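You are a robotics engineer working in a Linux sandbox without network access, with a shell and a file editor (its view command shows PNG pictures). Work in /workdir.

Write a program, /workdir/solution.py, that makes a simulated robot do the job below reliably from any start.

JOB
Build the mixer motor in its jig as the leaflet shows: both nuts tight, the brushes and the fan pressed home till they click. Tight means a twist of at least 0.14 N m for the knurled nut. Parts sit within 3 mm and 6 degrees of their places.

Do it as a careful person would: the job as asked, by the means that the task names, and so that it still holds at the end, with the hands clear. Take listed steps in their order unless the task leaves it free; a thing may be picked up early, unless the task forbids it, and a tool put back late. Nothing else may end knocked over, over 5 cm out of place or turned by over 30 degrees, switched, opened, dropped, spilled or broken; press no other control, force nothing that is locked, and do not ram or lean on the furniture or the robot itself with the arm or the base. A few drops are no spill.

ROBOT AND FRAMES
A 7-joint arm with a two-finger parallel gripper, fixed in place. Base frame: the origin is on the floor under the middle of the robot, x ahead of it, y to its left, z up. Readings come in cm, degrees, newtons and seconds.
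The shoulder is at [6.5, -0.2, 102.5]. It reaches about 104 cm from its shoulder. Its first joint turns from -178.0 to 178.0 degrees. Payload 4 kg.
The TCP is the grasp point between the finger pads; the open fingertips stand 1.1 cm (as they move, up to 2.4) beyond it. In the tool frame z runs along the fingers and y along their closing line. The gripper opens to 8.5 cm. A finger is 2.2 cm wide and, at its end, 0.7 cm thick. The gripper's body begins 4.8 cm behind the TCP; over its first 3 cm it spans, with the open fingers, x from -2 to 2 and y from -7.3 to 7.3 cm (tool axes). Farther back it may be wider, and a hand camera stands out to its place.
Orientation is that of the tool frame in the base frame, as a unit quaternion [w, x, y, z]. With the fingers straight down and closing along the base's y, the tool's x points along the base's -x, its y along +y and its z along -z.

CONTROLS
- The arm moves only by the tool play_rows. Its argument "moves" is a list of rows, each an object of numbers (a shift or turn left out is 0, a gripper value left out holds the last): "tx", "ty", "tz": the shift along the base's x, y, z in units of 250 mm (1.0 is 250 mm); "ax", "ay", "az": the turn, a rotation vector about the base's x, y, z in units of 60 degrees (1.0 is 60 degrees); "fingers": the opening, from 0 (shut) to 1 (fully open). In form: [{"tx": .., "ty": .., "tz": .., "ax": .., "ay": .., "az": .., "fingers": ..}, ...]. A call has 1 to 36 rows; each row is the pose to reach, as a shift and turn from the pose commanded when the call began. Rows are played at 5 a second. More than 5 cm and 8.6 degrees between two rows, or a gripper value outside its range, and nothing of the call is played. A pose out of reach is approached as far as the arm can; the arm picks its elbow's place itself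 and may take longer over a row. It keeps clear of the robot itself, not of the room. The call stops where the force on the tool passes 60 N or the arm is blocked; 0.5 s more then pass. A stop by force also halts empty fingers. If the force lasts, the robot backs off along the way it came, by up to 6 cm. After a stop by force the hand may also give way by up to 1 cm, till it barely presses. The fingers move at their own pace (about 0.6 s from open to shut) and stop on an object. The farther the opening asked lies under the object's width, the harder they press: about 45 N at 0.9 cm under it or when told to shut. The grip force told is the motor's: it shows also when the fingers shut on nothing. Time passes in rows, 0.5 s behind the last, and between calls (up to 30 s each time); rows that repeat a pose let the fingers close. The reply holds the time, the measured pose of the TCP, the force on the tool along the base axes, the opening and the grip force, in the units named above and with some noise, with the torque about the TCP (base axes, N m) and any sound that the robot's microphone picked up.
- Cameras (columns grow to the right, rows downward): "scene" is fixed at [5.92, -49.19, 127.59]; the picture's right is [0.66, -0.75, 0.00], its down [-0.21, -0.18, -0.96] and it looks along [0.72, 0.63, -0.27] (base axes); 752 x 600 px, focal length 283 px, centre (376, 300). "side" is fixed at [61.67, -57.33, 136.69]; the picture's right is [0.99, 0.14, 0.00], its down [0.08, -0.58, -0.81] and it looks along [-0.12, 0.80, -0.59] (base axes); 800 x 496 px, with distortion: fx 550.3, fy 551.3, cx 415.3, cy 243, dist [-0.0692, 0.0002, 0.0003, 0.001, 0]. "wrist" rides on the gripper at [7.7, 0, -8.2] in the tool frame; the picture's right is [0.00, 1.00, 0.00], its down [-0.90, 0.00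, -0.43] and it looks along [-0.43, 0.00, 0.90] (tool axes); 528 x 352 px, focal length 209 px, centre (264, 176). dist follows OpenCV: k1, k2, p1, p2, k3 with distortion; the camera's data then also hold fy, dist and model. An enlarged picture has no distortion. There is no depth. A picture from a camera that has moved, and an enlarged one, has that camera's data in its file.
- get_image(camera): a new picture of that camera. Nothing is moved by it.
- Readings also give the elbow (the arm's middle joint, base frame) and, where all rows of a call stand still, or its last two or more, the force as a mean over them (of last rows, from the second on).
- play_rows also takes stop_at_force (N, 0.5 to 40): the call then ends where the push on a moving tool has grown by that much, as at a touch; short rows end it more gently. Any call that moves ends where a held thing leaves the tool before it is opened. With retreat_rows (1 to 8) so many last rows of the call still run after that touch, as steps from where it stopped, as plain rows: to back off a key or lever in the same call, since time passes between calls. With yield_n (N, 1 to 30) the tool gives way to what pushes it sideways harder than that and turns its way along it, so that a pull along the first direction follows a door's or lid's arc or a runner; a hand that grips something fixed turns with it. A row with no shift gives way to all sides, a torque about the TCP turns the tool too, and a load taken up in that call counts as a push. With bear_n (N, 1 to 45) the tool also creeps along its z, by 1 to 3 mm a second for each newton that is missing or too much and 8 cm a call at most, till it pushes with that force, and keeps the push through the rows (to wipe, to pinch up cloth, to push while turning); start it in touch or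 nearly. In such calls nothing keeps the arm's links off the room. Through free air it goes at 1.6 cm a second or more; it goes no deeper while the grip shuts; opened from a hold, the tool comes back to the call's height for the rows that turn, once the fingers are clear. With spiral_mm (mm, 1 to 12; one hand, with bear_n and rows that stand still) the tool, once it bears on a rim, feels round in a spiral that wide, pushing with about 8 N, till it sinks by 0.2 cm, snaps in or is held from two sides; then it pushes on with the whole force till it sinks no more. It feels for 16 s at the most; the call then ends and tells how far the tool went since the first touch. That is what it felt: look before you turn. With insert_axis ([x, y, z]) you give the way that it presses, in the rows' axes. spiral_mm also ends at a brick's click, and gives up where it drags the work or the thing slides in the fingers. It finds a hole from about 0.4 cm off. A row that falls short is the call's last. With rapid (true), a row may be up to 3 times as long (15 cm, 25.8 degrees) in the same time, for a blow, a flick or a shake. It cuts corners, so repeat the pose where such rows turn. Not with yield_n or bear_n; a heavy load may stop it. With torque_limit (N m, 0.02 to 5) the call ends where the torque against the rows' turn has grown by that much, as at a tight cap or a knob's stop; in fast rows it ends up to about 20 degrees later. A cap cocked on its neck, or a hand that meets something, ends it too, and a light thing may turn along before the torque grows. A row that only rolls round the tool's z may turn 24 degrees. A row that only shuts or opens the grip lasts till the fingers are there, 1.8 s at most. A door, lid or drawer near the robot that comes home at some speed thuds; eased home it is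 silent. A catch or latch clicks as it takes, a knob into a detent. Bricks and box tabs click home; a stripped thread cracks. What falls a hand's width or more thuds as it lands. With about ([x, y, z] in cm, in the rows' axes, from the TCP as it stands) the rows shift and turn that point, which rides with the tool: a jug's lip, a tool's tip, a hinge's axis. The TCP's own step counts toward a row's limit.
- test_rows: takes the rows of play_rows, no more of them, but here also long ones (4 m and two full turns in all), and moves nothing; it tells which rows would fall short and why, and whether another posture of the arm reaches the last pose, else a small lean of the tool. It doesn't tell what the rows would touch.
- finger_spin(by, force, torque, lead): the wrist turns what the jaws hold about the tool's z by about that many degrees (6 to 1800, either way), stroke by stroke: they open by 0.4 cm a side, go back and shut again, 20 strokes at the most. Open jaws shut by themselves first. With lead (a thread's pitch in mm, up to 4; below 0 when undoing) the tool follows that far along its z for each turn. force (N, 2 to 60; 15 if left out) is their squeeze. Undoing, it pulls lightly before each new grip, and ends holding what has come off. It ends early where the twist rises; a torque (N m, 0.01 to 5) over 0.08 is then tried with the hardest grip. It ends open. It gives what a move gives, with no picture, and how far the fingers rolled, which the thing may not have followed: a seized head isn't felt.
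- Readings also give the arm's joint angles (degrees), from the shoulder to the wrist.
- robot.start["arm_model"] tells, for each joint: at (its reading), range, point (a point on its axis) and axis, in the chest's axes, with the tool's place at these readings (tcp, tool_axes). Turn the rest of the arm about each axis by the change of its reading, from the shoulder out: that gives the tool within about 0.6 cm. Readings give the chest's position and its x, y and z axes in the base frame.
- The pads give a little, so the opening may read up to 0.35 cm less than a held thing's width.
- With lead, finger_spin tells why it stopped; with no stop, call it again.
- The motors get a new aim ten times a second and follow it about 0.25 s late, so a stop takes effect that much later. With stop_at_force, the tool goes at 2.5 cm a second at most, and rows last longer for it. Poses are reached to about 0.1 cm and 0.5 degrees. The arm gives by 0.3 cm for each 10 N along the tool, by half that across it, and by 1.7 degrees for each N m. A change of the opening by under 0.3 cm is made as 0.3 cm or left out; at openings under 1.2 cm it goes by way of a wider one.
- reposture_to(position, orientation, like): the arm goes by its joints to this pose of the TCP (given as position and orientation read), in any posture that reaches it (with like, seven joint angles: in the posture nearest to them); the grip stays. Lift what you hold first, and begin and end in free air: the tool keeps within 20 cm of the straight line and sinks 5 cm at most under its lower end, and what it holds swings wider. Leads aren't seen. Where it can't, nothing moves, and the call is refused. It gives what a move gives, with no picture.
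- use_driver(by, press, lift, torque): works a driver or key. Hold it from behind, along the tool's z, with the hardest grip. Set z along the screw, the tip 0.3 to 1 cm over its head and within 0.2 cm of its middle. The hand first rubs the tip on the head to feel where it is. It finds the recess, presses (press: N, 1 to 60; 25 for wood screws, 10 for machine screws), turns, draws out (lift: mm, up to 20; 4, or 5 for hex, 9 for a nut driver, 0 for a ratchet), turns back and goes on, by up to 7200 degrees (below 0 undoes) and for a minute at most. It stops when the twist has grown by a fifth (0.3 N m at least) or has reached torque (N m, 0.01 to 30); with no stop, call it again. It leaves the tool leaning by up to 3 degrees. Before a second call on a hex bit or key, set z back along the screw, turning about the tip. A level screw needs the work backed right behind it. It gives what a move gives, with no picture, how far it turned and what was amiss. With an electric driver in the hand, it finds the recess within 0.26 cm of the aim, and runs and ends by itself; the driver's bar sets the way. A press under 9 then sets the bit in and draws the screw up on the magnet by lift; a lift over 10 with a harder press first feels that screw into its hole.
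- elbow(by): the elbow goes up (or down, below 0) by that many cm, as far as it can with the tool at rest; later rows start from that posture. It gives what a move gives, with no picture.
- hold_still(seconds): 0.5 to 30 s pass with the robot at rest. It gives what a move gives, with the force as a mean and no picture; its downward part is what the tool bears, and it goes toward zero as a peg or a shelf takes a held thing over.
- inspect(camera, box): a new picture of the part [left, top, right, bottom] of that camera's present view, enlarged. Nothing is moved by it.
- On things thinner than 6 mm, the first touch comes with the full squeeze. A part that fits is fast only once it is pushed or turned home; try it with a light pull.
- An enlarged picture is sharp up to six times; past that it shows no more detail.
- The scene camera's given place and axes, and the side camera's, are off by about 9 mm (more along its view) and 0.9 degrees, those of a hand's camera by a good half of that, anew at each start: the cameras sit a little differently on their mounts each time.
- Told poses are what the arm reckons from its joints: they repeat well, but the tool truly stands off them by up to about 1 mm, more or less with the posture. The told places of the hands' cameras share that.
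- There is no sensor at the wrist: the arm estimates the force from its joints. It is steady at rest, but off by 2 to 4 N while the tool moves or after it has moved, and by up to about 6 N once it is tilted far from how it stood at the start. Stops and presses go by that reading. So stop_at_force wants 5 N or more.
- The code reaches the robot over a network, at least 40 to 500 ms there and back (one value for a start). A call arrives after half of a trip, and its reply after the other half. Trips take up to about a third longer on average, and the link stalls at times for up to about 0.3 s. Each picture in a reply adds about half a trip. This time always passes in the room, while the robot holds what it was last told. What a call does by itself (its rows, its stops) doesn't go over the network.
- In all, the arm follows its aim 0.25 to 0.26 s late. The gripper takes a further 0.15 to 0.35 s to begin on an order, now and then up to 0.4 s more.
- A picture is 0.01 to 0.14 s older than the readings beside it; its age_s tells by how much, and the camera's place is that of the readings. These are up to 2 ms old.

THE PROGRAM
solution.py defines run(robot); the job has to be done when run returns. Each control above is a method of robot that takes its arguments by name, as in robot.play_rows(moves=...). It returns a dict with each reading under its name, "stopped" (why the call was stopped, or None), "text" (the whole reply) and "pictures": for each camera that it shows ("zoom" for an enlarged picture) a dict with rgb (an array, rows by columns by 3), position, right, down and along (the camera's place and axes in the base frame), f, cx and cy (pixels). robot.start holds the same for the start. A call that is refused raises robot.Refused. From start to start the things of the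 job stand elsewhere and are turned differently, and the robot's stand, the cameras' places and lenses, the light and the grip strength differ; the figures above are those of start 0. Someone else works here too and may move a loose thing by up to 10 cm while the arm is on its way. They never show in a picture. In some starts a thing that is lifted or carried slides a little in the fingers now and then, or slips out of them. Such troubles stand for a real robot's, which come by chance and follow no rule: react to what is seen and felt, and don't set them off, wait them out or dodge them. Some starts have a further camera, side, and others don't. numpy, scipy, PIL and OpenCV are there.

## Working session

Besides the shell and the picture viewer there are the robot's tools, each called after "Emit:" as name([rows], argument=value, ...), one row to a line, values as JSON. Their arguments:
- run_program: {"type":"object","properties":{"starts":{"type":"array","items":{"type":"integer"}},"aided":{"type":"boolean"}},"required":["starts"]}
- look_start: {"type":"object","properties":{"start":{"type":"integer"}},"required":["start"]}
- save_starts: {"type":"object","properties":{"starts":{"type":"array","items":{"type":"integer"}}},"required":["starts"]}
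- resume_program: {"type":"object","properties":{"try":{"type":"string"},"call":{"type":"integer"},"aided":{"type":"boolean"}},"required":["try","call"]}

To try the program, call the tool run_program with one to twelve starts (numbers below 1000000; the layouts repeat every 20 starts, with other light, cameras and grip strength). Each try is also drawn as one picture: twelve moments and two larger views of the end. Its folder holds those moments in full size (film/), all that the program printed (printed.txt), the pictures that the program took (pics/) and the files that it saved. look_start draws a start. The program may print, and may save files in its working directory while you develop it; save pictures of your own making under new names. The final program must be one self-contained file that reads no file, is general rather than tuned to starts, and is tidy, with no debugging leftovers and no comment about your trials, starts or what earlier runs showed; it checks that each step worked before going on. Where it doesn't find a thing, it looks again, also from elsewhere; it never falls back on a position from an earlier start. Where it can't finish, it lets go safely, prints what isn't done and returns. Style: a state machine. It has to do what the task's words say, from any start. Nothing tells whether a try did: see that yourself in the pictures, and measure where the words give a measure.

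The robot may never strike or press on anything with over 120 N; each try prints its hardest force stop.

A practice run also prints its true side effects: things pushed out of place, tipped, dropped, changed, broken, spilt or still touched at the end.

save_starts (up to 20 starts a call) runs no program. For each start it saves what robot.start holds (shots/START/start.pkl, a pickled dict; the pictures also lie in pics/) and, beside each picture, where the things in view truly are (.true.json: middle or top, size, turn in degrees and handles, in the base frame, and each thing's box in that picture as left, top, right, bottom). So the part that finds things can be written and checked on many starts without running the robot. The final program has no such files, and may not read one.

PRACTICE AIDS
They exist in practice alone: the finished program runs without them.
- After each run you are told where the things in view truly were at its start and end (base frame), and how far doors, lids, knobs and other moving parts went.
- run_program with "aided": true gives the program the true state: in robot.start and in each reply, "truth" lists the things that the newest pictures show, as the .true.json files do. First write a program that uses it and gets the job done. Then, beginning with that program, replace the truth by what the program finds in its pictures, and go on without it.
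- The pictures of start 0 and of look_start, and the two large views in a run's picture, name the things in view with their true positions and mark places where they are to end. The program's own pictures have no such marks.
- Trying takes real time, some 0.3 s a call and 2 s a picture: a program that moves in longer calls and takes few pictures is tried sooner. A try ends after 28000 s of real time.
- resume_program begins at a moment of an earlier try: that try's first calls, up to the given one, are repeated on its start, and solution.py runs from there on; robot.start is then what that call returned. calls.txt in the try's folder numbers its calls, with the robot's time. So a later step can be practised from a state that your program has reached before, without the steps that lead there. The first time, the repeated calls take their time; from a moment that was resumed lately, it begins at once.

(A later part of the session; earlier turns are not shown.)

```bash
cd /workdir && cat src/20_parts.py src/22_models.py; cat runs/083_start403/log.txt | cut -c1-220 | tail -70
```

```text
# ---------------------------------------------------------------- the hand

def tip_reach(opening):
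    """How far the fingertips stand beyond the TCP."""
    return 1.13 + math.sqrt(5.715 ** 2 - (opening / 2 - 0.55) ** 2) - 4.355


def hand_boxes(opening):
    """The hand as boxes in the tool's frame: low corners, high corners, radii of the upright edges."""
    tip, y = tip_reach(opening), opening / 2
    finger = [(1.1, y, y + 0.75, tip - 3.8, tip),
              (0.8, y + 0.7, y + 1.4, tip - 3.8, tip - 0.6),
              (1.95, y + 0.1, y + 1.7, tip - 5.2, tip - 3.8),
              (1.4, y + 0.1, y + 3.15, tip - 5.7, tip - 4.4),
              (1.95, 0.6 + y * 0.3, min(y + 4.4, 7.3), tip - 7.2, tip - 5.2),
              (1.95, 0.0, 6.2 + y * 0.26, -9.5, tip - 7.2)]
    boxes = [(-x, min(s * a, s * b), z0, x, max(s * a, s * b), z1, 0) for x, a, b, z0, z1 in finger for s in (1, -1)]
    boxes += [(-2.0, -3.8, -7.9, 2.0, 3.8, -4.8, 0),      # palm
              (-3.8, -3.8, -14.2, 3.8, 3.8, -7.9, 3.8),
              (-5.0, -1.6, -14.2, -3.5, 1.6, -10.0, 0),   # cable socket
              (3.0, -1.2, -14.0, 7.0, 1.2, -9.5, 0),      # camera and its bracket
              (5.5, -2.3, -12.5, 11.0, 2.3, -6.4, 0),
              (0.0, -4.8, -19.0, 8.0, 4.8, -14.2, 1.5),
              (-4.8, -4.8, -36.0, 4.8, 4.8, -14.2, 4.8)]  # wrist
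    boxes = np.array(boxes)
    return boxes[:, :3], boxes[:, 3:6], boxes[:, 6]


SEEN_BOXES = slice(0, 13)


def hand_gap(tool, opening, points, most=3.0):
    """The distance from the hand to the nearest of the points, up to `most`."""
    low, high, radius = hand_boxes(opening)
    local = carry(inv(tool), points)
    local = local[((local > low.min(0) - most) & (local < high.max(0) + most)).all(1)]
    gap = most
    for a, b, r in zip(low, high, radius):
        q = np.abs(local - (a + b) / 2) - (b - a) / 2
        q = q[q.max(1) < gap]
        if len(q):
            side = np.hypot(*np.maximum(q[:, :2] + r, 0).T) + np.minimum((q[:, :2] + r).max(1), 0) - r
            depth = np.minimum(np.maximum(side, q[:, 2]), 0)
            gap = min(gap, (np.hypot(np.maximum(side, 0), np.maximum(q[:, 2], 0)) + depth).min())
    return float(gap)


def hand_lowest(tool, opening):
    low, high, radius = hand_boxes(opening)
    up = tool[2, :3]
    half = (high - low) / 2 - radius[:, None] * (1, 1, 0)
    return float(((low + high) / 2 @ up - half @ np.abs(up) - radius * np.hypot(*up[:2])).min() + tool[2, 3])


# ---------------------------------------------------------------- the things
# Each stands on z = 0 of its own frame; x runs from stud to stud.

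STUD_X = 3.9
STUDS = ((STUD_X, 0), (-STUD_X, 0))
PEGS = [(x, 3.5) for x in (-6, 0, 6)]
FEET = [(a * 3.6, b * 1.6) for a in (1, -1) for b in (1, -1)]


def seat(z):
    """A bearing's seat on a plate whose top is at z."""
    return [disc(2.86, z, z + 0.4), hole(2.26, z, z + 0.32).shows((0,)), hole(2.26, z + 0.32, z + 0.4, top=2.42),
            hole(1.2, z - 0.6, z)]


SHAPES = {
    "jig": [Prism(15, 10, 0.02, 0, 1.8)]
           + [p for at in FEET for p in (hole(1.06, 1.0, 1.8, at).shows(), hole(1.06, 1.72, 1.8, at, top=1.22))]
           + [disc(0.8, 1.8, 1.83, (a * 6.5, b * 3.95)) for a in (1, -1) for b in (1, -1)],
    "board": [Prism(20, 12, 0.02, 0, 0.8)] + [disc(0.55, 0.8, 1.4, (x, -2.5)) for x in (-7.5, -2.5, 2.5, 7.5)]
             + [p for at in PEGS for p in (disc(1.4, 0.8, 1.4, at), disc(0.55, 1.4, 2.0, at))],
    "leaflet": [Prism(42, 29.7, 0.02, -0.2, 0, (0, 14.85))],
    "block": [Prism(8, 8, 0.02, 0, 2.4), hole(0.88, 0.6, 2.4).shows(), hole(0.88, 2.32, 2.4, top=1.04)],
    "lower bracket": [Prism(9.62, 5.02, 0.8, 1.12, 1.7)] + seat(1.7) + [disc(1.0, 0, 1.12, at) for at in FEET]
                     + [p for at in STUDS for p in (disc(1.2, 1.7, 5.0, at),
                                                    disc(0.58, 5.0, 16.6, at).shows((0,), True),
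                                                    disc(0.58, 16.6, 16.7, at, top=0.4).shows((1,)))],
    "bearing": [disc(2.2, 0, 0.7), hole(1.9, 0.66, 0.7).shows((1,)), disc(1.2, 0.6, 0.7), hole(0.84, 0, 0.7)],
    "air baffle": [disc(6.1, 0, 1.7), Prism(9.2, 1.6, 0.75, 1.42, 1.7), hole(5.5, 0.3, 1.7), hole(3.9, 0, 0.3)]
                  + [hole(0.7, 1.42, 1.7, at) for at in STUDS],
    "field coil": [disc(5.7, 1.0, 6.2), Prism(9.18, 1.34, 0.66, 1.0, 6.2)]
                  + [Prism(4, 0.5, 0.02, 0.9, 6.3, (0, y), cut=True) for y in (3, -3)]
                  + [p.shows() for z0, z1 in ((0, 1.0), (6.2, 7.2))
                     for p in (disc(5.3, z0, z1), Prism(6, 1.5, 0.02, z0, z1, cut=True))]
                  + [hole(3.9, 0, 7.2).shows(), hole(3.9, 6.12, 6.2).shows((1,))]
                  + [p for at in STUDS for p in (hole(0.66, 0, 7, at).shows(), hole(0.66, 6.12, 6.2, at, top=0.82))],
    "armature": [disc(0.78, 0, 16.2), disc(0.6, 16.2, 17.6).shows((0,), True),
                 disc(0.6, 17.6, 17.7, top=0.44).shows((1,)), disc(1.04, 1.9, 3.4, top=1.66),
                 disc(1.8, 3.4, 3.8, top=2.7).shows(), disc(2.7, 3.8, 4.6, top=3.3).shows(), disc(3.57, 4.6, 10),
                 disc(3.3, 10, 10.8, top=2.8).shows(), disc(2.8, 10.8, 11.3, top=1.9).shows(),
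                 disc(2.38, 11.33, 13.5), disc(1.12, 13.5, 14.62, top=0.95)],
    "sleeve": [disc(1.2, 0, 4.2), hole(0.66, 0, 4.2).shows(), hole(0.66, 4.12, 4.2, top=0.82).shows((1,)),
               hole(0.82, 0, 0.08, top=0.66).shows((0,))],
    "upper bracket": [Prism(9.42, 2.5, 0.8, 2.5, 3.1), Prism(2.2, 6.4, 0.3, 2.5, 3.1)] + seat(3.1)
                     + [Prism(1.68, 1.7, 0.02, 0, 2.5, (0, y)) for y in (2.35, -2.35)]
                     + [hole(0.7, 2.5, 3.1, at) for at in STUDS],
    "nut": [disc(1.3, 0, 0.7), disc(1.88, 0.7, 1.6), hole(0.65, 0, 1.6)],
    "brush": [Prism(1.6, 1.4, 0.1, 0, 1.4, (-0.82, 0)), Prism(1.62, 0.6, 0.02, 0.42, 0.98, (0.89, 0))],
    "fan": [disc(5, 0.05, 0.24), disc(1.6, 0, 1.6)]
           + [Prism(4.96, 0.14, 0.02, 0.24, 1.22, angle=a).shows((1,)) for a in range(0, 180, 30)]
           + [hole(0.64, 0, 1.6)],
}
COARSE = {"jig": 0.25, "board": 0.25, "block": 0.25, "leaflet": 0.6}
SOLIDS = {name: Solid(prisms, COARSE.get(name, 0.12)) for name, prisms in SHAPES.items()}
[264] push short=0.43 off=[-0.02 -0.07 -0.  ] force=[-1.4 -4.7 39. ] sound=[]
[265] push short=0.40 off=[-0.05 -0.09 -0.  ] force=[-1.2 -4.4 41.5] sound=[]
[266] seated aside=-0.65 left=0.40
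[270] push short=0.20 off=[-0.06 -0.08 -0.  ] force=[ 0.2 -1.   2.9] sound=[]
[271] push short=0.25 off=[-0.01 -0.   -0.  ] force=[ 0.1 -0.8  6.9] sound=[]
[272] push short=0.24 off=[-0.03 -0.01 -0.  ] force=[-0.2 -1.6  9.9] sound=[]
[273] push short=0.20 off=[-0.05 -0.05 -0.  ] force=[ 1.  -2.3 12.2] sound=[]
[274] push short=0.18 off=[-0.08 -0.07 -0.  ] force=[ 0.3 -3.7 17.4] sound=[]
[275] push short=0.17 off=[-0.07 -0.06 -0.  ] force=[ 0.  -3.7 20.5] sound=[]
[276] push short=0.11 off=[-0.09 -0.11 -0.  ] force=[ 1.7 -2.6 21.8] sound=[]
[277] push short=0.10 off=[-0.08 -0.11 -0.  ] force=[ 2.7 -2.9 24.4] sound=[]
[278] push short=0.09 off=[-0.08 -0.1  -0.  ] force=[ 2.5 -3.4 29. ] sound=[]
[279] push short=0.09 off=[-0.07 -0.09 -0.  ] force=[ 2.4 -3.5 31.8] sound=[]
[280] push short=0.08 off=[-0.06 -0.08 -0.  ] force=[ 2.5 -3.6 36.2] sound=[]
[281] push short=0.08 off=[-0.06 -0.08 -0.  ] force=[ 2.1 -4.7 39.9] sound=[]
[282] push short=0.07 off=[-0.05 -0.07 -0.  ] force=[ 2.  -4.5 42.8] sound=[]
[283] push short=0.07 off=[-0.12 -0.13 -0.  ] force=[ 4.3 -3.5 41.9] sound=[]
[284] push short=0.06 off=[-0.14 -0.06 -0.  ] force=[ 5.  -1.8 41.3] sound=[]
[285] seated aside=0 left=0.06
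[286] == verify lower bearing t=119
[291] anchor x=[-0.02  0.03 -0.04 -0.   -0.   -0.02] share=0.51
[291] anchor x=[-0.06 -0.04 -0.04  0.01 -0.01  0.13] share=0.60
[291] verified bearing share 0.37 at [35.1  49.38 75.2 ] moved [-0.03  0.03  0.14] rot [ 2.5 -3.7  0. ] local=[-0.04  0.03  1.84] tilt=4.48
[291] TROUBLE in verify: the lower bearing is not fast 
[291] == seat lower bearing t=124
[295] push short=-0.05 off=[-0.01  0.02  0.  ] force=[-0.3 -0.9  2.6] sound=[]
[296] push short=-0.22 off=[-0.12 -0.12 -0.  ] force=[1.  0.4 5.4] sound=[]
[297] push short=-0.27 off=[-0.16 -0.11 -0.  ] force=[2.  1.4 7.1] sound=[]
[298] push short=-0.31 off=[-0.13 -0.13 -0.  ] force=[2.7 1.5 9.4] sound=[]
[299] push short=-0.33 off=[-0.12 -0.13 -0.  ] force=[ 4.2  3.1 11.7] sound=[]
[300] push short=-0.34 off=[-0.11 -0.12 -0.  ] force=[ 3.8  2.4 16.7] sound=[]
[301] push short=-0.36 off=[-0.1  -0.12 -0.  ] force=[ 4.7  2.2 19.3] sound=[]
[302] push short=-0.36 off=[-0.12 -0.11 -0.  ] force=[ 4.8  2.3 24.2] sound=[]
[303] push short=-0.37 off=[-0.11 -0.1  -0.  ] force=[ 5.1  2.7 27.3] sound=[]
[304] push short=-0.38 off=[-0.1 -0.1 -0. ] force=[ 6.7  2.5 29.7] sound=[]
[305] push short=-0.40 off=[-0.1  -0.09 -0.  ] force=[ 6.8  2.1 34.4] sound=[]
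[306] push short=-0.43 off=[-0.05 -0.08 -0.  ] force=[ 6.9  2.6 37. ] sound=[]
[307] push short=-0.47 off=[-0.04 -0.09 -0.  ] force=[ 7.1  2.7 39.6] sound=[]
[308] seated aside=0.65 left=-0.47
[312] push short=0.57 off=[-0.   -0.05 -0.  ] force=[1.2 0.2 2.2] sound=[]
[313] push short=0.58 off=[0.03 0.   0.  ] force=[ 1.2 -0.5  6.4] sound=[]
[314] push short=0.53 off=[ 0.01 -0.07 -0.  ] force=[ 0.7 -0.6  8.5] sound=[]
[315] push short=0.49 off=[-0.04 -0.09 -0.  ] force=[ 0.2 -0.8 12.8] sound=[]
[316] push short=0.48 off=[-0.04 -0.09 -0.  ] force=[ 0.3 -1.8 16.4] sound=[]
[317] push short=0.47 off=[-0.05 -0.07 -0.  ] force=[ 0.6 -1.5 19.3] sound=[]
[318] push short=0.46 off=[-0.04 -0.06 -0.  ] force=[ 0.4 -2.2 24. ] sound=[]
[319] push short=0.45 off=[-0.05 -0.07 -0.  ] force=[ 0.1 -2.7 27.6] sound=[]
[320] push short=0.43 off=[-0.06 -0.06 -0.  ] force=[-0.3 -3.1 32.5] sound=[]
[321] push short=0.37 off=[-0.13 -0.2  -0.  ] force=[ 1.5 -1.1 32.9] sound=[]
[322] push short=0.36 off=[-0.12 -0.19 -0.  ] force=[ 2.8 -0.4 36.5] sound=[]
[323] push short=0.35 off=[-0.11 -0.17 -0.  ] force=[ 3.9  0.9 38.6] sound=[]
[324] push short=0.35 off=[-0.11 -0.16 -0.  ] force=[ 3.9  1.2 41.6] sound=[]
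[325] seated aside=-0.65 left=0.35
[329] push short=0.14 off=[-0.06 -0.13 -0.  ] force=[ 0.  -0.9  2.3] sound=[]
[330] push short=0.17 off=[-0.04 -0.07 -0.  ] force=[0.8 0.9 6.1] sound=[]
[331] push short=0.16 off=[-0.03 -0.05 -0.  ] force=[ 0.7  0.8 10.8] sound=[]
[332] push short=0.15 off=[-0.03 -0.05 -0.  ] force=[ 0.1  0.  14.5] sound=[]
[333] push short=0.12 off=[-0.09 -0.14 -0.  ] force=[ 1.2  1.1 16.9] sound=[]
[334] push short=0.10 off=[-0.08 -0.14 -0.  ] force=[ 1.4  1.4 19.1] sound=[]
[335] push short=0.10 off=[-0.08 -0.12 -0.  ] force=[ 1.   0.7 24.2] sound=[]
[336] push short=0.09 off=[-0.07 -0.11 -0.  ] force=[ 1.1  1.1 26.6] sound=[]
[337] push short=0.09 off=[-0.06 -0.1  -0.  ] force=[ 1.3  0.6 31.5] sound=[]
[338] push short=0.08 off=[-0.06 -0.09 -0.  ] force=[ 1.5  0.7 33.9] sound=[]
[339] push short=0.06 off=[-0.06 -0.06 -0.  ] force=[ 2.6  0.4 38.4] sound=[]
[340] seated aside=0 left=0.06
[341] == verify lower bearing t=172
[346] anchor x=[ 0.    0.03 -0.04 -0.   -0.   -0.04] share=0.51
[346] anchor x=[-0.03 -0.05 -0.03  0.01 -0.01  0.14] share=0.60
[346] verified bearing share 0.32 at [35.16 49.42 74.96] moved [ 0.02  0.07 -0.1 ] rot [-0.06  1.02  0.  ] local=[-0.03  0.06  1.6 ] tilt=1.01
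[346] == choose air baffle t=177
```

```bash
cd /workdir && grep -v "push short" runs/083_start403/log.txt | cut -c1-240 | head -40; echo; grep -v "push short" runs/082_start405/log.txt | cut -c1-240 | head -30; sed -n 1,60p src/60_grasp.py; grep -n "STEPS" -A22 src/45_world.py | head -80
```

```text
[167] == trace lower bearing t=3
[172] anchor x=[ 0.05  0.09 -0.03  0.01 -0.02  0.18] share=0.52
[172] anchor x=[-0.02  0.07 -0.04 -0.    0.01  0.07] share=0.61
[172] traced bearing share 0.63 at [34.81 49.24 75.38] moved [-0.32 -0.11  0.13] rot [-7.56 21.77 -2.7 ] standing=[0.33 0.  ]
[172] == centre lower bearing t=9
[175] squeezed width=2.20 force=[-1.   0.1  0.3] at=[-0.08  0.03  0.05] foot=-0.60 top=-0.19
[181] hooked force=[-0.7 -1.8  3.8] at=[-0.    0.01  0.09]
[182] shoved force=[-3.5 -3.   3.9] at=[-0.29  0.36  0.1 ]
[183] == seat lower bearing t=24
[195] seated aside=0.65 left=-0.61
[214] seated aside=-0.65 left=0.35
[227] seated aside=0 left=0.05
[228] == verify lower bearing t=64
[233] anchor x=[ 0.01  0.04 -0.03 -0.   -0.   -0.02] share=0.52
[233] anchor x=[-0.06 -0.04 -0.02  0.01 -0.01  0.14] share=0.60
[233] verified bearing share 0.33 at [35.12 49.37 75.2 ] moved [-0.01  0.02  0.15] rot [ 2.22 -1.69 -0.  ] local=[-0.02  0.02  1.85] tilt=2.81
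[233] TROUBLE in verify: the lower bearing is not fast 
[233] == seat lower bearing t=69
[250] seated aside=0.65 left=-0.48
[266] seated aside=-0.65 left=0.40
[285] seated aside=0 left=0.06
[286] == verify lower bearing t=119
[291] anchor x=[-0.02  0.03 -0.04 -0.   -0.   -0.02] share=0.51
[291] anchor x=[-0.06 -0.04 -0.04  0.01 -0.01  0.13] share=0.60
[291] verified bearing share 0.37 at [35.1  49.38 75.2 ] moved [-0.03  0.03  0.14] rot [ 2.5 -3.7  0. ] local=[-0.04  0.03  1.84] tilt=4.48
[291] TROUBLE in verify: the lower bearing is not fast 
[291] == seat lower bearing t=124
[308] seated aside=0.65 left=-0.47
[325] seated aside=-0.65 left=0.35
[340] seated aside=0 left=0.06
[341] == verify lower bearing t=172
[346] anchor x=[ 0.    0.03 -0.04 -0.   -0.   -0.04] share=0.51
[346] anchor x=[-0.03 -0.05 -0.03  0.01 -0.01  0.14] share=0.60
[346] verified bearing share 0.32 at [35.16 49.42 74.96] moved [ 0.02  0.07 -0.1 ] rot [-0.06  1.02  0.  ] local=[-0.03  0.06  1.6 ] tilt=1.01
[346] == choose air baffle t=177

[252] == trace lower bearing t=0
[257] anchor x=[ 0.05  0.08 -0.01  0.03 -0.02  0.05] share=0.55
[257] anchor x=[-0.09 -0.07  0.01  0.02 -0.01  0.17] share=0.63
[257] traced bearing share 0.70 at [39.03 39.03 75.26] moved [0.1  0.11 0.01] rot [10.5  -9.29  4.51] standing=[0.21 0.  ]
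[257] == centre lower bearing t=5
[260] squeezed width=2.21 force=[1.6 0.1 3.4] at=[0.05 0.02 0.07] foot=0.35 top=0.06
[266] hooked force=[2.2 1.4 7.5] at=[0.03 0.09 0.01]
[267] shoved force=[16.6 17.  13.6] at=[-0.22 -0.07 -0.19]
[268] == seat lower bearing t=21
[282] seated aside=0.65 left=0.11
[297] seated aside=-0.65 left=0.09
[330] seated aside=0 left=0.10
[332] == verify lower bearing t=134
[337] anchor x=[-0.01  0.08 -0.03  0.   -0.01  0.1 ] share=0.58
[337] anchor x=[-0.13 -0.09  0.    0.02 -0.01  0.14] share=0.64
[337] verified bearing share 0.78 at [38.9  38.92 75.02] moved [-0.03 -0.   -0.02] rot [ 0.7  -0.22  0.  ] local=[0.02 0.02 1.68] tilt=0.75
[337] == choose air baffle t=138


# ---------------------------------------------------------------- the steps, and grasps that suit them

# A grip pinches a line that runs along the part's z, from z0 to z1. `yaws` are the headings of the
# hand camera in the part's frame and `pitches` the fingers' angles to that line (None: any). The pads
# keep above `floor` (None: the grip only serves to shift the part), and come on `slack` wider than the
# part. An `endwise` grip closes along the part's z.
Grip = namedtuple("Grip", "at z0 z1 floor width yaws cost pitches slack endwise", defaults=[None, 1.2, False])
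ACROSS = (0, 180)
ALONG = (90, 270)
ASLANT = tuple(a + b for a in ACROSS for b in (-45, -30, -15, 15, 30, 45))
GRIPS = {
    "lower bracket": [Grip(at, 13.6, 16.5, 13.4, 0.58, yaws, cost)
                      for at in STUDS for yaws, cost in ((ALONG, 0), (None, 0.6))]
                     + [Grip(at, 5.6, 8.0, None, 0.58, ALONG + ACROSS, 0.3) for at in STUDS],
    "bearing": [Grip((0, 0), 0.15, 0.7, 0.19, 2.2, None, 0)],
    "air baffle": [Grip((0, 0), 0.8, 1.7, 0.8, 6.1, ACROSS, 0), Grip((0, 0), 0.8, 1.7, 0.8, 6.1, ASLANT, 0.8)],
    "field coil": [Grip((0, 0), 3.8, 6.3, 3.5, 5.5, ACROSS, 0), Grip((0, 0), 3.8, 6.3, 3.5, 5.7, ASLANT, 1.5),
                   Grip((0, 0), 6.5, 7.2, None, 5.0, ALONG, 2, (-90, -80, 80, 90))],
    "armature": [Grip((0, 0), 11.5, 13.5, 10.9, 2.38, None, 0), Grip((0, 0), 6, 9, 3, 3.57, None, 3),
                 Grip((0, 0), 6.5, 9, None, 3.57, None, 0),
                 Grip((0, 0), 0.2, 1.8, None, 0.78, None, 6), Grip((0, 0), 14.7, 16.2, None, 0.78, None, 6)],
    "sleeve": [Grip((0, 0), 2.2, 4.2, 1.2, 1.2, None, 0), Grip((0, 0), 2.09, 2.1, None, 4.2, None, 4, (0,), 1.2, True)],
    "upper bracket": [Grip((0, 0), 1.2, 3.1, 1.0, 6.4, ACROSS, 0)]
                     + [Grip((0, y), 1.2, 3.1, 0.8, 2.2, ALONG, 3) for y in (2.5, -2.5)],
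    "nut": [Grip((0, 0), 0.7, 1.6, 0.8, 1.9, None, 0), Grip((0, 0), 0.79, 0.8, None, 1.6, None, 4, (0,), 1.2, True)],
    "brush": [Grip((-1.35, 0), 0, 1.4, 0.2, 1.4, (0,), 0), Grip((-0.85, 0), 0, 1.4, None, 1.4, ACROSS, 0),
              Grip((-0.85, 0), 0.9, 1.4, None, 1.4, ACROSS, 3, (0, -10, 10)),
              Grip((0, 0), 0.3, 1.1, None, 3.4, ALONG, 2, (0, -20, 20, -60, 60))],
    "fan": [Grip((0, 0), 0, 1.2, 0.1, 5.0, None, 0)],
}

# A step brings a part to one of its `homes` in the motor's frame, going along `way` for `lead` cm from
# where it first meets the motor; the last `tight` cm take force. It may be let go `drops` short of home.
# `pitch` is the range of angles between the fingers and the part's axis, with the best in the middle.
# It is aimed from `hover` cm off, by the `guide`: how far round the entry to look, and at which parts.
Step = namedtuple("Step", "title kind homes way lead tight drops pitch hover guide")
BY_STUD, BY_STUDS, BY_SHAFT = (3.4, ("lower bracket",)), (7.0, ("lower bracket",)), (3.4, ("armature",))


def turned(home, step):
    return [home @ spin(Z, angle) for angle in range(0, 360, step)]


STEPS = [
    Step("lower bracket", "lower bracket", turned(shift(), 180), -Z,
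         lead=0.8, tight=0, drops=(0,), pitch=(-15, 0, 35), hover=1.2, guide=(10.0, ("jig",))),
    Step("lower bearing", "bearing", turned(shift(z=1.7), 15), -Z,
         lead=0.4, tight=0.4, drops=(0.27, 0.4), pitch=(30, 35, 50), hover=1.2, guide=(6.0, ("lower bracket",))),
    Step("air baffle", "air baffle", turned(shift(z=3.6), 180), -Z,
         lead=11.7, tight=0, drops=(2.0, 2.3, 2.6, 3.0), pitch=(-10, 0, 20), hover=2.0, guide=BY_STUDS),
    Step("field coil", "field coil", turned(shift(z=4.28), 180), -Z,
         lead=11.4, tight=0, drops=(0,), pitch=(-10, 0, 20), hover=2.0, guide=BY_STUDS),
    Step("armature", "armature", turned(shift(z=0.8), 15), -Z,
         lead=10.7, tight=0, drops=(0,), pitch=(-10, 0, 60), hover=1.0, guide=(7.0, None)),
    *[Step("sleeve", "sleeve", turned(shift(x, 0, 10.45), 15), -Z,
           lead=6.25, tight=0, drops=(0, 0.5), pitch=(-10, 0, 50), hover=2.0, guide=BY_STUD) for x, _ in STUDS],
    Step("upper bracket", "upper bracket", turned(shift(z=12.15), 180), -Z,
         lead=3.85, tight=0, drops=(0,), pitch=(-10, 0, 20), hover=2.5, guide=BY_STUDS),
```

```bash
cd /workdir && cat src/70_hand.py; sed -n 278,310p src/80_job.py
```

```text
# ---------------------------------------------------------------- the hand at work

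SQUEEZE = {"air baffle": 0.6, "fan": 0.9}       # how far under a thing's width the fingers are told to go, if not 1 cm


def fit_in_hand(view, thing, grip, guess, screens, spread, usual):
    """The pose of a held thing, and the share of its contour found.

    One picture tells distances poorly, so the plainest account that fits is taken: the thing lies within
    `spread` of the guess; or, with less than the `usual` share there, it has sunk and turned, or slid any way.
    """
    axes, pivot = view.tool[:3, :3], (*grip.at, (grip.z0 + grip.z1) / 2)
    span = np.arange(-20, 21) * 0.11
    offsets = np.array([(x, 0, z) for x in span for z in span]) @ axes.T
    doubts = 0.06 * np.hypot(offsets[:, 0], offsets[:, 1]) + np.where(offsets[:, 2] > 0, 0.06, -0.02) * offsets[:, 2]

    def placing(x):
        """For a shift, then turns about the closing line, the thing's axis and the tool's x."""
        rotation = turn(axes[:, 1], x[3]) @ turn(guess[:3, 2], x[4]) @ turn(axes[:, 0], x[5])
        return nudged(guess, np.r_[x[:3], rotvec(rotation)], pivot)

    def scan(pitches, rolls):
        turns = [np.array([0, 0, 0, pitch, roll, 0.0]) for pitch in pitches for roll in rolls]
        scores = np.array([sweep(thing.solid, placing(x), offsets, [view], 0.11, screens) - doubts for x in turns])
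        best, offset = np.unravel_index(scores.argmax(), scores.shape)
        return np.r_[offsets[offset], turns[best][3:]]

    def fit(start, sigma, margin):
        x, share = align([(view, thing.solid, placing, screens)], (*sigma, 0.4), 0.3, start)
        return share - margin, placing(x), share

    near = fit(None, (*spread, 1), 0)
    if near[0] > 0.92 * usual:
        return near[1:]
    step = float(np.clip(18 / thing.solid.size, 2.0, 8))
    slid = scan(np.arange(-round(45 / step), round(45 / step) + 1) * step, [0])
    if thing.kind not in ROUND:
        slid = scan([slid[3]], np.arange(-5, 6) * 2.5)
        slid = scan(slid[3] + np.arange(-3, 4) * step, [slid[4]])
    fits = [near, fit(slid, (0.04, 0.04, 2, 20, 6), 0.06), fit(slid, (2, 2, 2, 20, 6), 0.16)]
    note("hand fit", shares=[found[2] for found in fits])
    return max(fits, key=lambda found: found[0])[1:]


def carbon_width(view, placed):
    """The width of a brush's carbon across the face that is uppermost: the mean of that by tint and by brightness."""
    across, along = np.meshgrid(np.arange(0.1, 0.5, 0.004), np.linspace(0.7, 1.55, 30))
    edges = []
    for side in (1, -1):
        points = carry(placed, np.dstack([along, side * across, np.ones_like(along)]))
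        colours = view.sample(view.project(points), 1.0).mean(0)
        carbon, ground = colours[:10].mean(0), colours[-20:].mean(0)
        for contrast in (ground - unit(carbon) * (ground @ unit(carbon)), (ground - carbon) * (0, 0, 1)):
            edges.append(across[0, (colours - (carbon + ground) / 2) @ contrast < 0].max(initial=0.1) + 0.004)
    return 2 * np.mean(edges)


class Worker:
    """Looking, carrying and gripping, with a record of the bench and of what the hand holds."""

    def __init__(self, robot):
        self.arm, self.bench = Arm(robot), None
        self.held = self.grasp = self.hold = self.origin = None
        self.unsure, self.shares = False, []

    def room(self, *ignored):
        load = carry(inv(self.hold), self.held.solid.skin[::2]) if self.held else None
        return Room(self.bench, self.held, *ignored, load=load)

    # -- moving

    def approach(self, goal, opening=None):
        """Follow a free way toward the goal. Returns whether the tool got there."""
        arm = self.arm
        for _ in range(4):
            path = route(arm, self.room(), arm.here(), goal, opening or arm.opening, 2.5 if self.held else 4.0)
            if arm.play(path or [goal], opening) or not arm.shied:
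                break
        if arm.stopped and not arm.shied:
            raise Trouble("the arm was stopped on its way")
        if 1.0 < apart(arm.tool, goal) < 4.0:
            arm.go(goal, 2.0)
        return apart(arm.tool, goal) < 1.0 and np.linalg.norm(rotvec(goal @ inv(arm.tool))) < 5

    def rise(self, anew=False):
        """Go up into the free air, and take the arm's usual posture there if it has lost it, or `anew`."""
        arm = self.arm
        bearing, roll = arm.here()[[0, 5]]
        if arm.joints[5] < 0 and abs(arm.joints[4]) > 60:       # a mirrored wrist has its range on the other side
            roll = min(roll, -60) if arm.joints[6] > 0 else max(roll, 60)
        arrived = self.approach(arm.from_polar([bearing, 45, arm.shoulder[2] + 8, 0, 0, np.clip(roll, -140, 140)]))
        if (anew or arm.twisted or not arrived) and arm.tool[2, 3] > arm.shoulder[2]:
            arm.reposture()

    def travel(self, goal, opening=None):
        """Go there past everything. The fingers narrow at the start of the way, but widen at its end."""
        arm = self.arm
        narrow = opening if opening is not None and opening < arm.opening else None
        if arm.twisted or not self.approach(goal, narrow):
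            self.rise(anew=True)
            if not self.approach(goal, narrow):
                raise Trouble("the arm fell short")
        if opening is not None and opening > arm.opening + 0.3:
            arm.set_fingers(opening)

    def peril(self, tool):
        """How bad a fall of the load from here would be: by its height, and how near the edge or far out it is."""
        load = carry(tool @ inv(self.hold), self.held.solid.middle)
        edge, distance = inset(self.bench.outline, load[None])[0], math.dist(load[:2], self.arm.shoulder[:2])
        return (load[2] - self.bench.height) * (0.1 + ramp(edge, 28, 4) ** 2 + ramp(distance, 62, 86) ** 2)

    def convey(self, goal):
        """Carry the load there; low at first and up only over the middle of the table, where that is safer."""
        arm, room, low = self.arm, self.room(), self.arm.polar(goal)
        low[2] -= room.lowest(goal, arm.opening) - self.bench.height - 4.5

        def cost(*stops):
            starts = [arm.here()] + [arm.polar(stop) for stop in stops]
            try:
                return sum(self.peril(tool) for start, stop in zip(starts, stops)
                           for tool in route(arm, room, start, stop, arm.opening, 2.5))
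            except Trouble:
                return math.inf

        options = [(0.8 * cost(goal), goal)]
        for swung in range(-24, 25, 8):
            stops = [arm.from_polar(np.r_[low[0] + swung, distance, low[2:]]) for distance in range(56, 72, 3)]
            stops = [stop for stop in stops if arm.spare(stop) > 2 and room.gap(stop, arm.opening) > 2.5]
            for stop in sorted(stops, key=self.peril)[:1]:
                options.append((cost(stop, goal), stop))
        stop = min(options, key=lambda option: option[0])[1]
        note("convey", costs=[option[0] for option in options], stop=arm.polar(stop))
        if stop is not goal and not arm.twisted:
            self.approach(stop)
        self.travel(goal)

    def edge_on(self, goal, pace, force=7):
        """Go straight on toward the goal until the tool is really held up. Returns whether it got there."""
        arm = self.arm
        for _ in range(8):
            before = apart(arm.tool, goal)
            if arm.go(goal, pace, stop_at_force=force):
                return True
            if before - apart(arm.tool, goal) < 0.07:
                break
        return False

    # -- looking

    def viewpoints(self, point, distance):
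        """Poses from which the hand camera has this point before it, clear of the fingers."""
        arm = self.arm
        bearing = arm.polar(pose(point))[0]
        ray = unit(arm.eye.mount[:3, :3] @ (0, -0.1, 1))
        for lean in (0, -15, -30, -45, 15):
            for roll in range(-140, 141, 35):
                rotation = arm.from_polar([bearing, 1, 0, 0, lean, roll])[:3, :3]
                yield pose(point - rotation @ (arm.eye.mount[:3, 3] + ray * distance), rotation), abs(lean) / 60

    def view_of(self, thing, earlier, margin):
        """Go where the thing shows well, from a new side, and take its picture."""
        arm, room = self.arm, self.room()
        points = carry(thing.pose, thing.solid.contours(carry(inv(thing.pose), thing.centre + 30 * Z))[:, :3])
        middle, size = (points.min(0) + points.max(0)) / 2, np.linalg.norm(np.ptp(points, axis=0)) / 2
        screens, ranked, roll = self.bench.screens(middle, thing), [], arm.here()[5]
        for extra in (0, 4, 8, 14):
            for tool, cost in self.viewpoints(middle, 12.4 + 1.3 * (size + margin) + extra):
                sight = carry(tool, arm.eye.mount[:3, 3]) - middle
                cost += extra / 10 + strain(arm, tool)
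                cost += apart(tool, arm.tool) / 60 + abs(arm.polar(tool)[5] - roll) / 250
                cost += sum(max(0, 42 - between(sight, view.camera[:3, 3] - middle)) / 14 for view in earlier)
                cost += max(0, between(sight, Z) - 35) / 15
                ranked.append((cost, tool))
        best_cost, best = math.inf, None
        for cost, tool in sorted(ranked, key=lambda pair: pair[0]):
            if cost < best_cost and room.gap(tool, FULL_OPEN) > 2.5:
                hidden, eye = np.zeros(len(points[::8]), bool), carry(tool, arm.eye.mount[:3, 3])
                for solid, at in screens:
                    hidden |= solid.hides(carry(inv(at), points[::8] + 0.1 * Z), carry(inv(at), eye))
                if cost + 4 * hidden.mean() < best_cost:
                    best_cost, best = cost + 4 * hidden.mean(), tool
        if best is None:
            raise Trouble(f"there is no place from which to see the {thing.kind}")
        self.travel(best, FULL_OPEN)
        return arm.look_at(points, margin)

    def views_of(self, thing, margin=2.0):
        first = self.view_of(thing, [], margin)
        return [first, self.view_of(thing, [first], margin)]

    # -- gripping

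    def take(self, thing, grasp):
        """Pick the thing up, after a last look at it from close by; after a miss, a little lower."""
        arm, opening = self.arm, open_wide(grasp.grip)
        thing.tried.append(thing.pose @ grasp.hold)
        self.travel(thing.pose @ grasp.hold @ shift(z=-4.5), opening)
        view = arm.look_at(thing.skin[::10], 0.8)
        screens = self.bench.screens(thing.centre, thing)
        placed, share = refine(thing.solid, thing.pose, [view], (0.15, 0.15, 0.02, 0.2, 0.2, 0.5), 0.3, screens)
        note("pre-grasp", thing, placed, share, [view])
        if share < 0.33:
            thing.examined = False
            raise Trouble(f"the {thing.kind} is no longer there")
        thing.pose = placed
        goal = shift(z=-0.07 * (thing.misses % 3)) @ thing.pose @ grasp.hold
        if not self.edge_on(goal, 0.4):
            thing.misses = 0
            arm.go(arm.tool @ shift(z=-4), 1.0)
            raise Trouble(f"the fingers met something at the {thing.kind}")
        for _ in range(3):
            if apart(goal, arm.tool) > 0.06:
                arm.go(goal, 0.5)
        arm.set_fingers(max(0.0, grasp.grip.width - SQUEEZE.get(thing.kind, 1.0)))
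        note("closed", width=arm.opening, want=grasp.grip.width, force=arm.force, err=arm.tool[:3, 3] - goal[:3, 3])
        if not -0.5 < arm.opening - grasp.grip.width < 0.25:
            arm.set_fingers(opening)
            arm.go(arm.tool @ shift(z=-4), 1.0)
            thing.misses += 1
            raise Trouble(f"the fingers missed the {thing.kind}")
        hold = inv(thing.pose) @ arm.tool
        hold = hold @ shift(y=carry(inv(hold), (*grasp.grip.at, grasp.grip.z1))[1])
        self.held, self.grasp, self.hold, self.shares = thing, grasp, hold, [0.4]
        arm.gripping = True
        self.check_hold((0.08, 0.08, 0.015, 0.3))
        self.origin = arm.tool
        arm.go(shift(z=4) @ arm.tool, 0.7)

    def check_hold(self, spread=None, least=0.0):
        """See how the thing lies in the fingers; record that if it has moved by `least`. Returns whether it slid."""
        arm, thing, before = self.arm, self.held, self.hold
        notable = 0.1 + 0.025 * thing.solid.size
        if spread is None:      # seen from right above, a small thing hardly shows its height
            sight = arm.tool[:3, :3] @ (arm.eye.mount[:3, 3] - carry(inv(self.hold), thing.solid.middle))
            spread = (0.03, 0.03, 0.3 if thing.solid.size > 3 else 0.02 + 0.28 * ramp(between(sight, Z), 15, 32), 2.0)
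        for _ in range(2):
            view = arm.look_at(carry(arm.tool @ inv(self.hold), thing.solid.skin[::10]), 1.0)
            guess = view.tool @ inv(self.hold)
            screens = self.bench.screens(guess[:3, 3], thing)
            placed, share = fit_in_hand(view, thing, self.grasp.grip, guess, screens, spread, max(self.shares))
            self.shares.append(share)
            moved = farthest(thing.solid, guess, placed)
            note("in hand", thing, placed, share, [view], by=moved, slid=(inv(view.tool) @ placed @ self.hold)[:3, 3], turn=rotvec(inv(view.tool) @ placed @ self.hold))
            if share > 0.3 and moved > least * notable:
                self.hold = inv(placed) @ view.tool
            if moved < 0.6:
                break
        thing.pose = arm.tool @ inv(self.hold)
        swung = between(self.hold[2, :3], self.grasp.hold[2, :3]) > (4 if thing.kind == "armature" else 20)
        pinch = (*self.grasp.grip.at, self.grasp.grip.z1)
        crept = math.dist(carry(inv(self.hold), pinch), carry(inv(self.grasp.hold), pinch))
        self.unsure = share < 0.3 or swung or crept > 1.0
        note("SLID", when=self.unsure or farthest(thing.solid, inv(before), inv(self.hold)) > notable, kind=thing.kind, by=farthest(thing.solid, inv(before), inv(self.hold)), unsure=self.unsure)
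        return farthest(thing.solid, inv(before), inv(self.hold)) > notable

    def check_carbon(self):
        """See that the brush in the hand has a wide face of its carbon uppermost: on its side it does not go in."""
        brush, view = self.held, self.arm.look_at(carry(self.arm.tool @ inv(self.hold), self.held.solid.skin), 1.0)
        width = carbon_width(view, view.tool @ inv(self.hold))
        note("carbon", width=1000 * width)
        brush.rolled, brush.carbon = width < min(0.574, brush.carbon + 0.018), width
        if brush.rolled:
            raise Trouble("the brush lies on its side")

    def let_go(self):
        arm, thing, width = self.arm, self.held, self.grasp.grip.width
        thing.pose, arm.gripping = arm.tool @ inv(self.hold), False
        self.held = self.grasp = self.hold = None
        arm.set_fingers(min(FULL_OPEN, width + 0.8))
        if self.held.kind == "brush" and not self.staging:
            self.check_carbon()
        return "set_down" if self.staging else "bring"

    def set_down(self):
        """Put the held thing down on bare table; or back where it was, if it is slipping or no place is found."""
        arm, thing, goal = self.arm, self.held, None
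        for _ in range(3):
            if not self.check_hold() and goal is not None:
                break
            at_origin = apart(arm.tool, shift(z=4) @ self.origin) < 0.5
            placed = None if self.unsure and at_origin else self.stage(thing).best(self.hold, self.grasp.grip.width)[1]
            goal = self.origin if placed is None else placed @ self.hold
            goal = shift(z=max(0.0, self.bench.height + 0.12 - hand_lowest(goal, self.grasp.grip.width))) @ goal
            note("set down", back=placed is None, at=goal[:3, 3], polar=arm.polar(goal))
            if placed is None and at_origin:
                break
            self.travel(shift(z=3 if placed is not None else 4) @ goal)
        if self.edge_on(shift(z=0.7) @ goal, 0.5, 9):
            arm.go(shift(z=0.5) @ goal, 0.2)
            arm.go(goal, 0.1, stop_at_force=7)
        self.check_hold(least=1)
        self.let_go()
        thing.examined, thing.flat, thing.shifts = False, True, thing.shifts + (placed is not None)
        arm.go(arm.tool @ shift(z=-4.5), 0.8)
        if placed is None:
            raise Trouble(f"the {thing.kind} had to be put back", "choose")
        if topples(thing.kind, placed):
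            self.bench.things.remove(thing)
            raise Trouble(f"the {thing.kind} had to be left to topple", "survey")
        return "choose"

    # -- fitting a part
```

```bash
cd /workdir && sed -n 60,180p src/60_grasp.py; cat src/62_staging.py
```

```text
         lead=3.85, tight=0, drops=(0,), pitch=(-10, 0, 20), hover=2.5, guide=BY_STUDS),
    Step("upper bearing", "bearing", turned(shift(z=15.5), 15), -Z,
         lead=3.0, tight=2.8, drops=(0.27, 0.4), pitch=(0, 0, 0), hover=2.5, guide=BY_SHAFT),
    *[Step("nut", "nut", turned(shift(x, 0, 15.22), 15), -Z,
           lead=1.45, tight=0.6, drops=(0.3,), pitch=(0, 0, 0), hover=2.5, guide=BY_STUD) for x, _ in STUDS],
    *[Step("brush", "brush", [shift(0, 3.2 * side, 12.3) @ spin(Z, -90 * side)], -side * Y,
           lead=1.7, tight=0.8, drops=(0.8,), pitch=(0, 0, 0), hover=2.5, guide=(5.0, ("upper bracket",)))
      for side in (1, -1)],
    Step("fan", "fan", turned(shift(z=17.0), 30), -Z,
         lead=1.5, tight=1.2, drops=(0,), pitch=(0, 0, 0), hover=5.0, guide=BY_SHAFT),
]
Grasp = namedtuple("Grasp", "hold grip pitch")      # `hold` is the tool's pose in the part's frame
Placing = namedtuple("Placing", "cost home drop")


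def pad_corners(width):
    tip = tip_reach(width)
    return np.array([(x, 0, z) for x in (-1.1, 1.1) for z in (tip, tip - 3.8)])


def grasps(thing, arm, table, pitches, fitting):
    """Grasps from above that keep off the table, for fitting the thing or for shifting it, each with its cost."""
    up = thing.pose[2, :3]
    outward = thing.pose[:3, :3].T @ (thing.centre - arm.shoulder) * (1, 1, 0)
    level = heading(up if np.hypot(*up[:2]) > 0.15 else outward)
    grips = [grip for grip in GRIPS[thing.kind] if grip.floor is not None or not fitting]
    narrow = [grip._replace(slack=0.6, cost=grip.cost + 1.5) for grip in grips if thing.cornered and not fitting]
    for grip in grips + narrow:
        tip, corners = tip_reach(grip.width), pad_corners(grip.width)
        line = np.c_[np.tile(grip.at, (12, 1)), np.linspace(grip.z0, grip.z1, 12)]
        for yaw in grip.yaws or level + np.arange(0, 360, 15):
            for pitch in grip.pitches or pitches:
                rotation = turn(Z, yaw) @ turn(Y, -pitch) @ turn(X, 90 * grip.endwise) @ tool_down(0)
                if rotation[:, 2] @ up > -0.45 or abs(rotation[:, 1] @ up) > (0.45 if fitting else 0.72):
                    continue
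                for aside in (0,) if pitch == 0 and up[2] > 0.9 else (0, -0.4, 0.4, -0.7, 0.7, -0.88, 0.88):
                    hold = pose(line.mean(0) - rotation @ (aside, 0, tip - 1.4), rotation)
                    lowest = min(hand_lowest(thing.pose @ hold, opening) for opening in (grip.width, open_wide(grip)))
                    clearance = 0.17 if between(rotation[:, 2], -up) < 15 else 0.09
                    back = (table + clearance - lowest) / -(rotation[:, 2] @ up)
                    if fitting and rotation[2, 2] < -0.2:
                        back = max(back, (grip.floor - carry(hold, corners)[:, 2].min()) / -rotation[2, 2])
                    hold = hold @ shift(z=-max(back, 0))
                    local = carry(inv(hold), line)
                    inside = (np.abs(local[:, 0]) < 1.02) & (local[:, 2] < tip - 0.03)
                    if inside.mean() > min(0.4, 0.6 / (grip.z1 - grip.z0)):
                        cost = grip.cost + 1.5 * (1 - inside.mean()) + 0.2 * abs(local[inside, 0].mean())
                        yield cost + 2 * abs(rotation[:, 1] @ up), Grasp(hold, grip, pitch)


def tightness(gap, least=0.15):
    return math.inf if gap < least else 0.25 * max(0.0, 1 / gap - 1)


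def open_wide(grip):
    return min(FULL_OPEN, grip.width + grip.slack)


def pick_cost(thing, grasp, room):
    opening, tool = open_wide(grasp.grip), thing.pose @ grasp.hold
    if hand_gap(grasp.hold, opening, thing.solid.skin, 0.3) < 0.2 or room.hand_gap(tool, grasp.grip.width, 0.3) < 0.05:
        return math.inf
    return tightness(min(room.hand_gap(tool @ shift(z=-back), opening, 1.0) for back in (0, 2, 4.5)), 0.1)


def best_placing(arm, room, step, frame, hold, width):
    """The cheapest way to bring a part, held so, to one of the step's homes."""
    way, best = frame[:3, :3] @ step.way, Placing(math.inf, None, 0)
    homes = [home @ spin(Z, -heading(hold[:, 1])) for home in step.homes] if step.kind in ROUND else step.homes
    costs = [max(strain(arm, pose(-way * back) @ frame @ home @ hold) for back in (0, step.lead + step.hover))
             for home in homes]
    for cost, index in sorted(zip(costs, range(len(costs)))):
        for drop in step.drops:
            total = cost + 0.5 * (drop - step.drops[0])
            if total < best.cost:
                tool = frame @ homes[index] @ hold
                gap = min(room.hand_gap(pose(-way * back) @ tool, width + 0.8, 1.0)
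                          for back in np.linspace(drop + 0.12, max(step.lead, 3), 3))
                best = min(best, Placing(total + tightness(gap, 0.08), homes[index], drop), key=lambda p: p.cost)
    return best


def best_grasp(arm, room, thing, candidates, place_cost):
    """The cheapest of these grasps, counting the pick and what follows it."""
    ranked = []
    for cost, grasp in candidates:
        tool = thing.pose @ grasp.hold
        cost += max(strain(arm, tool), strain(arm, shift(z=4) @ tool), strain(arm, tool @ shift(z=-4.5)))
        cost += sum(1.5 for tried in thing.tried
                    if apart(tried, tool) < 1.5 and np.trace(tried[:3, :3].T @ tool[:3, :3]) > 2.9)
        if cost < math.inf:
            ranked.append((cost, grasp))
    best_cost, best = math.inf, None
    for cost, grasp in sorted(ranked, key=lambda pair: pair[0]):
        if cost < best_cost:
            cost += pick_cost(thing, grasp, room)
        if cost < best_cost:
            cost += place_cost(grasp)
        if cost < best_cost:
            best_cost, best = cost, grasp
    return best_cost, best


def grasp_for_step(arm, room, thing, step, frame):
    least, best, most = step.pitch
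    known = {}

    def place_cost(grasp):
        hold = grasp.hold
        if step.kind in ROUND:
            hold = spin(Z, -heading(hold[:, 1])) @ hold
        key = (np.round(hold, 2) + 0.0).tobytes()
        if key not in known:
            known[key] = best_placing(arm, room, step, frame, hold, grasp.grip.width).cost
        return known[key]

    candidates = grasps(thing, arm, room.bench.support(thing.centre), range(least, most + 1, 5), True)
    candidates = [(cost + abs(grasp.pitch - best) / 25, grasp) for cost, grasp in candidates]
    return best_grasp(arm, room, thing, candidates, place_cost)


# ---------------------------------------------------------------- putting a thing down for a better grasp

def topples(kind, rotation):
    """Whether a flat thing that is let go of in this attitude falls over onto its foot."""
    if kind not in ("air baffle", "upper bracket", "fan") or not 45 < between(rotation[:3, 2], Z) < 75:
        return False
    skin = SOLIDS[kind].skin @ rotation[:3, :3].T
    return (skin[skin[:, 2].argmin()] - skin.mean(0))[:2] @ unit(rotation[:2, 2]) > 0.2


class Staging:
    """Ways to put a thing down on bare table. `sequel` tells what it then costs to go on with it."""

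    def __init__(self, arm, bench, thing, sequel):
        self.arm, self.bench, self.thing, self.sequel = arm, bench, thing, sequel
        self.room, self.sequels, self.known = Room(bench, thing), {}, {}
        others = [other for other in bench.things + bench.mirages if other is not thing]
        self.taken = cKDTree(np.vstack([other.skin[:, :2] for other in others]))
        self.spots = self.free_spots()

    def free_spots(self):
        """Points with room round them within easy reach, well apart, each with its cost."""
        arm, jig = self.arm, self.bench.all("jig")[0]
        polar = np.array([(bearing, distance) for bearing in np.arange(-40, 100, 2.0) for distance in range(40, 68, 2)])
        angle = np.radians(polar[:, 0])
        points = arm.shoulder[:2] + polar[:, 1:] * np.c_[np.cos(angle), np.sin(angle)]
        clear = self.taken.query(points)[0] - min(self.thing.solid.size, 4.5)
        edge = inset(self.bench.outline, points) - min(self.thing.solid.size, 4.5)
        costs = (3 * ramp(clear, 5.5, 0.8) + 2 * ramp(edge, 10, 2) + ramp(np.abs(polar[:, 1] - 54), 5, 16)
                 + ramp(np.linalg.norm(points - jig.centre[:2], axis=1), 18, 8)
                 + np.linalg.norm(points - self.thing.centre[:2], axis=1) / 50)
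        spots = []
        for i in np.argsort(costs):
            alone = all(math.dist(points[i], spot[:2]) > 6 for _, spot in spots)
            if alone and clear[i] > 0.8 and edge[i] > 2 and len(spots) < 6:
                spots.append((costs[i], np.r_[points[i], self.bench.height]))
        return spots

    def after(self, index, placed):
        """What it costs to go on with the thing once it is put down so at this spot."""
        if topples(self.thing.kind, placed):
            placed = at_rest(self.thing.solid, swing(placed[:3, 2], Z) @ placed[:3, :3], self.spots[index][1])
        lying = abs(placed[2, 2]) < 0.5
        yaw = heading(placed[:, 2]) if lying else 0 if self.thing.kind in (*ROUND, "fan") else heading(placed[:, 0])
        key = (index, round(placed[2, 2], 1), round(yaw / 30) % 12)
        if key not in self.sequels:
            self.sequels[key] = self.sequel(Thing(self.thing.kind, placed))
        return self.sequels[key]

    def attitudes(self, hold):
        """How the thing, held so, might be put down. A flat one, held from below, may be left to topple upright."""
        kind, closing, fingers = self.thing.kind, hold[:3, 1] * (1, 1, 0), hold[:3, 2]
        if abs(hold[2, 1]) > 0.7:
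            return [swing(up, Z) for up in ups(kind, KINDS[kind].rests + KINDS[kind].falls, -fingers)]
        resting = [turn(closing, angle) for angle in range(0, 360, 90) if rests_well(kind, turn(closing, angle))]
        resting += [swing(up, Z) for up in ups(kind, KINDS[kind].falls, -fingers)]
        tipped = [turn(closing, angle) for angle in (61, -61, 69, -69) if fingers[2] > 0]
        return resting + [rotation for rotation in tipped if topples(kind, rotation)]

    def best(self, hold, width):
        """The cheapest pose in which to put the thing down, held so, and its cost."""
        arm, kind, solid, options = self.arm, self.thing.kind, self.thing.solid, []
        for rotation in self.attitudes(hold):
            lean = between(rotation @ hold[:3, 2], -Z)
            for index, (cost, point) in enumerate(self.spots if lean < 81 else ()):
                cost += max(0.0, lean - 63) / 4
                first = at_rest(solid, rotation, point)
                drop = self.bench.height - hand_lowest(first @ hold, width + 0.8)
                if drop < (0.45 if kind == "brush" else 0.1):
                    for yaw in range(0, 360, 30):
                        placed = nudged(first, (0, 0, 0, 0, 0, yaw), solid.middle)
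                        options.append((cost + 4 * max(drop, 0) + strain(arm, placed @ hold), index, placed))
        best_cost, best = math.inf, None
        for cost, index, placed in sorted(options, key=lambda option: option[0]):
            if cost < best_cost:
                footprint, tool = carry(placed, solid.skin[::5]), placed @ hold
                clear, edge = self.taken.query(footprint[:, :2])[0].min(), inset(self.bench.outline, footprint).min()
                if clear < 0.8 or edge < 1.5:
                    continue
                gap = self.room.hand_gap(tool, min(width + 0.8, FULL_OPEN), 1.0)
                cost += strain(arm, tool @ shift(z=-4.5)) + 2 * tightness(gap, 0.5)
            if cost < best_cost:
                cost += self.after(index, placed)
            if cost < best_cost:
                best_cost, best = cost, placed
        return best_cost, best

    def grasp(self):
        """The cheapest grasp with which to shift the thing, and its cost."""
        def place_cost(grasp):
            hold = grasp.hold
            if self.thing.kind in (*ROUND, "fan"):
                hold = spin(Z, -heading(hold[:, 1])) @ hold
            key = (np.round(hold, 1) + 0.0).tobytes()
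                self.known[key] = self.best(hold, grasp.grip.width)[0]

        def unease(grasp):
            """For a leaning hand, and for the lever of the thing's weight."""
            pinch = carry(thing.pose, (*grasp.grip.at, (grasp.grip.z0 + grasp.grip.z1) / 2))
            return between((thing.pose @ grasp.hold)[:3, 2], -Z) / 50 + math.dist(pinch[:2], thing.centre[:2]) / 2.5

        thing = self.thing
        floors = [self.bench.support(thing.centre)] + [self.bench.height + 0.8] * thing.cornered
        candidates = [(cost + unease(grasp) + 2 * shallow, grasp) for shallow, floor in enumerate(floors)
                      for cost, grasp in grasps(thing, self.arm, floor, range(-180, 180, 10), False)]
        return best_grasp(self.arm, self.room, thing, candidates, place_cost)


def lies_on(upper, lower):
    """Whether a thing that does not rest flat has some of its body right over the other."""
    if upper.flat or np.linalg.norm(upper.centre - lower.centre) > upper.solid.size + lower.solid.size:
        return False
    above, below = upper.skin, lower.skin
    distance, nearest = cKDTree(below[:, :2]).query(above[:, :2])
    near = distance < 0.3
    return bool(near.any() and above[near, 2].mean() > below[nearest[near], 2].mean())


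def crowds(thing, frame):
    """Whether a loose thing lies where the lower bracket is to stand."""
    return bool((np.abs(carry(inv(frame), thing.skin)[:, :2]) < (5.3, 3.2)).all(1).any())
```

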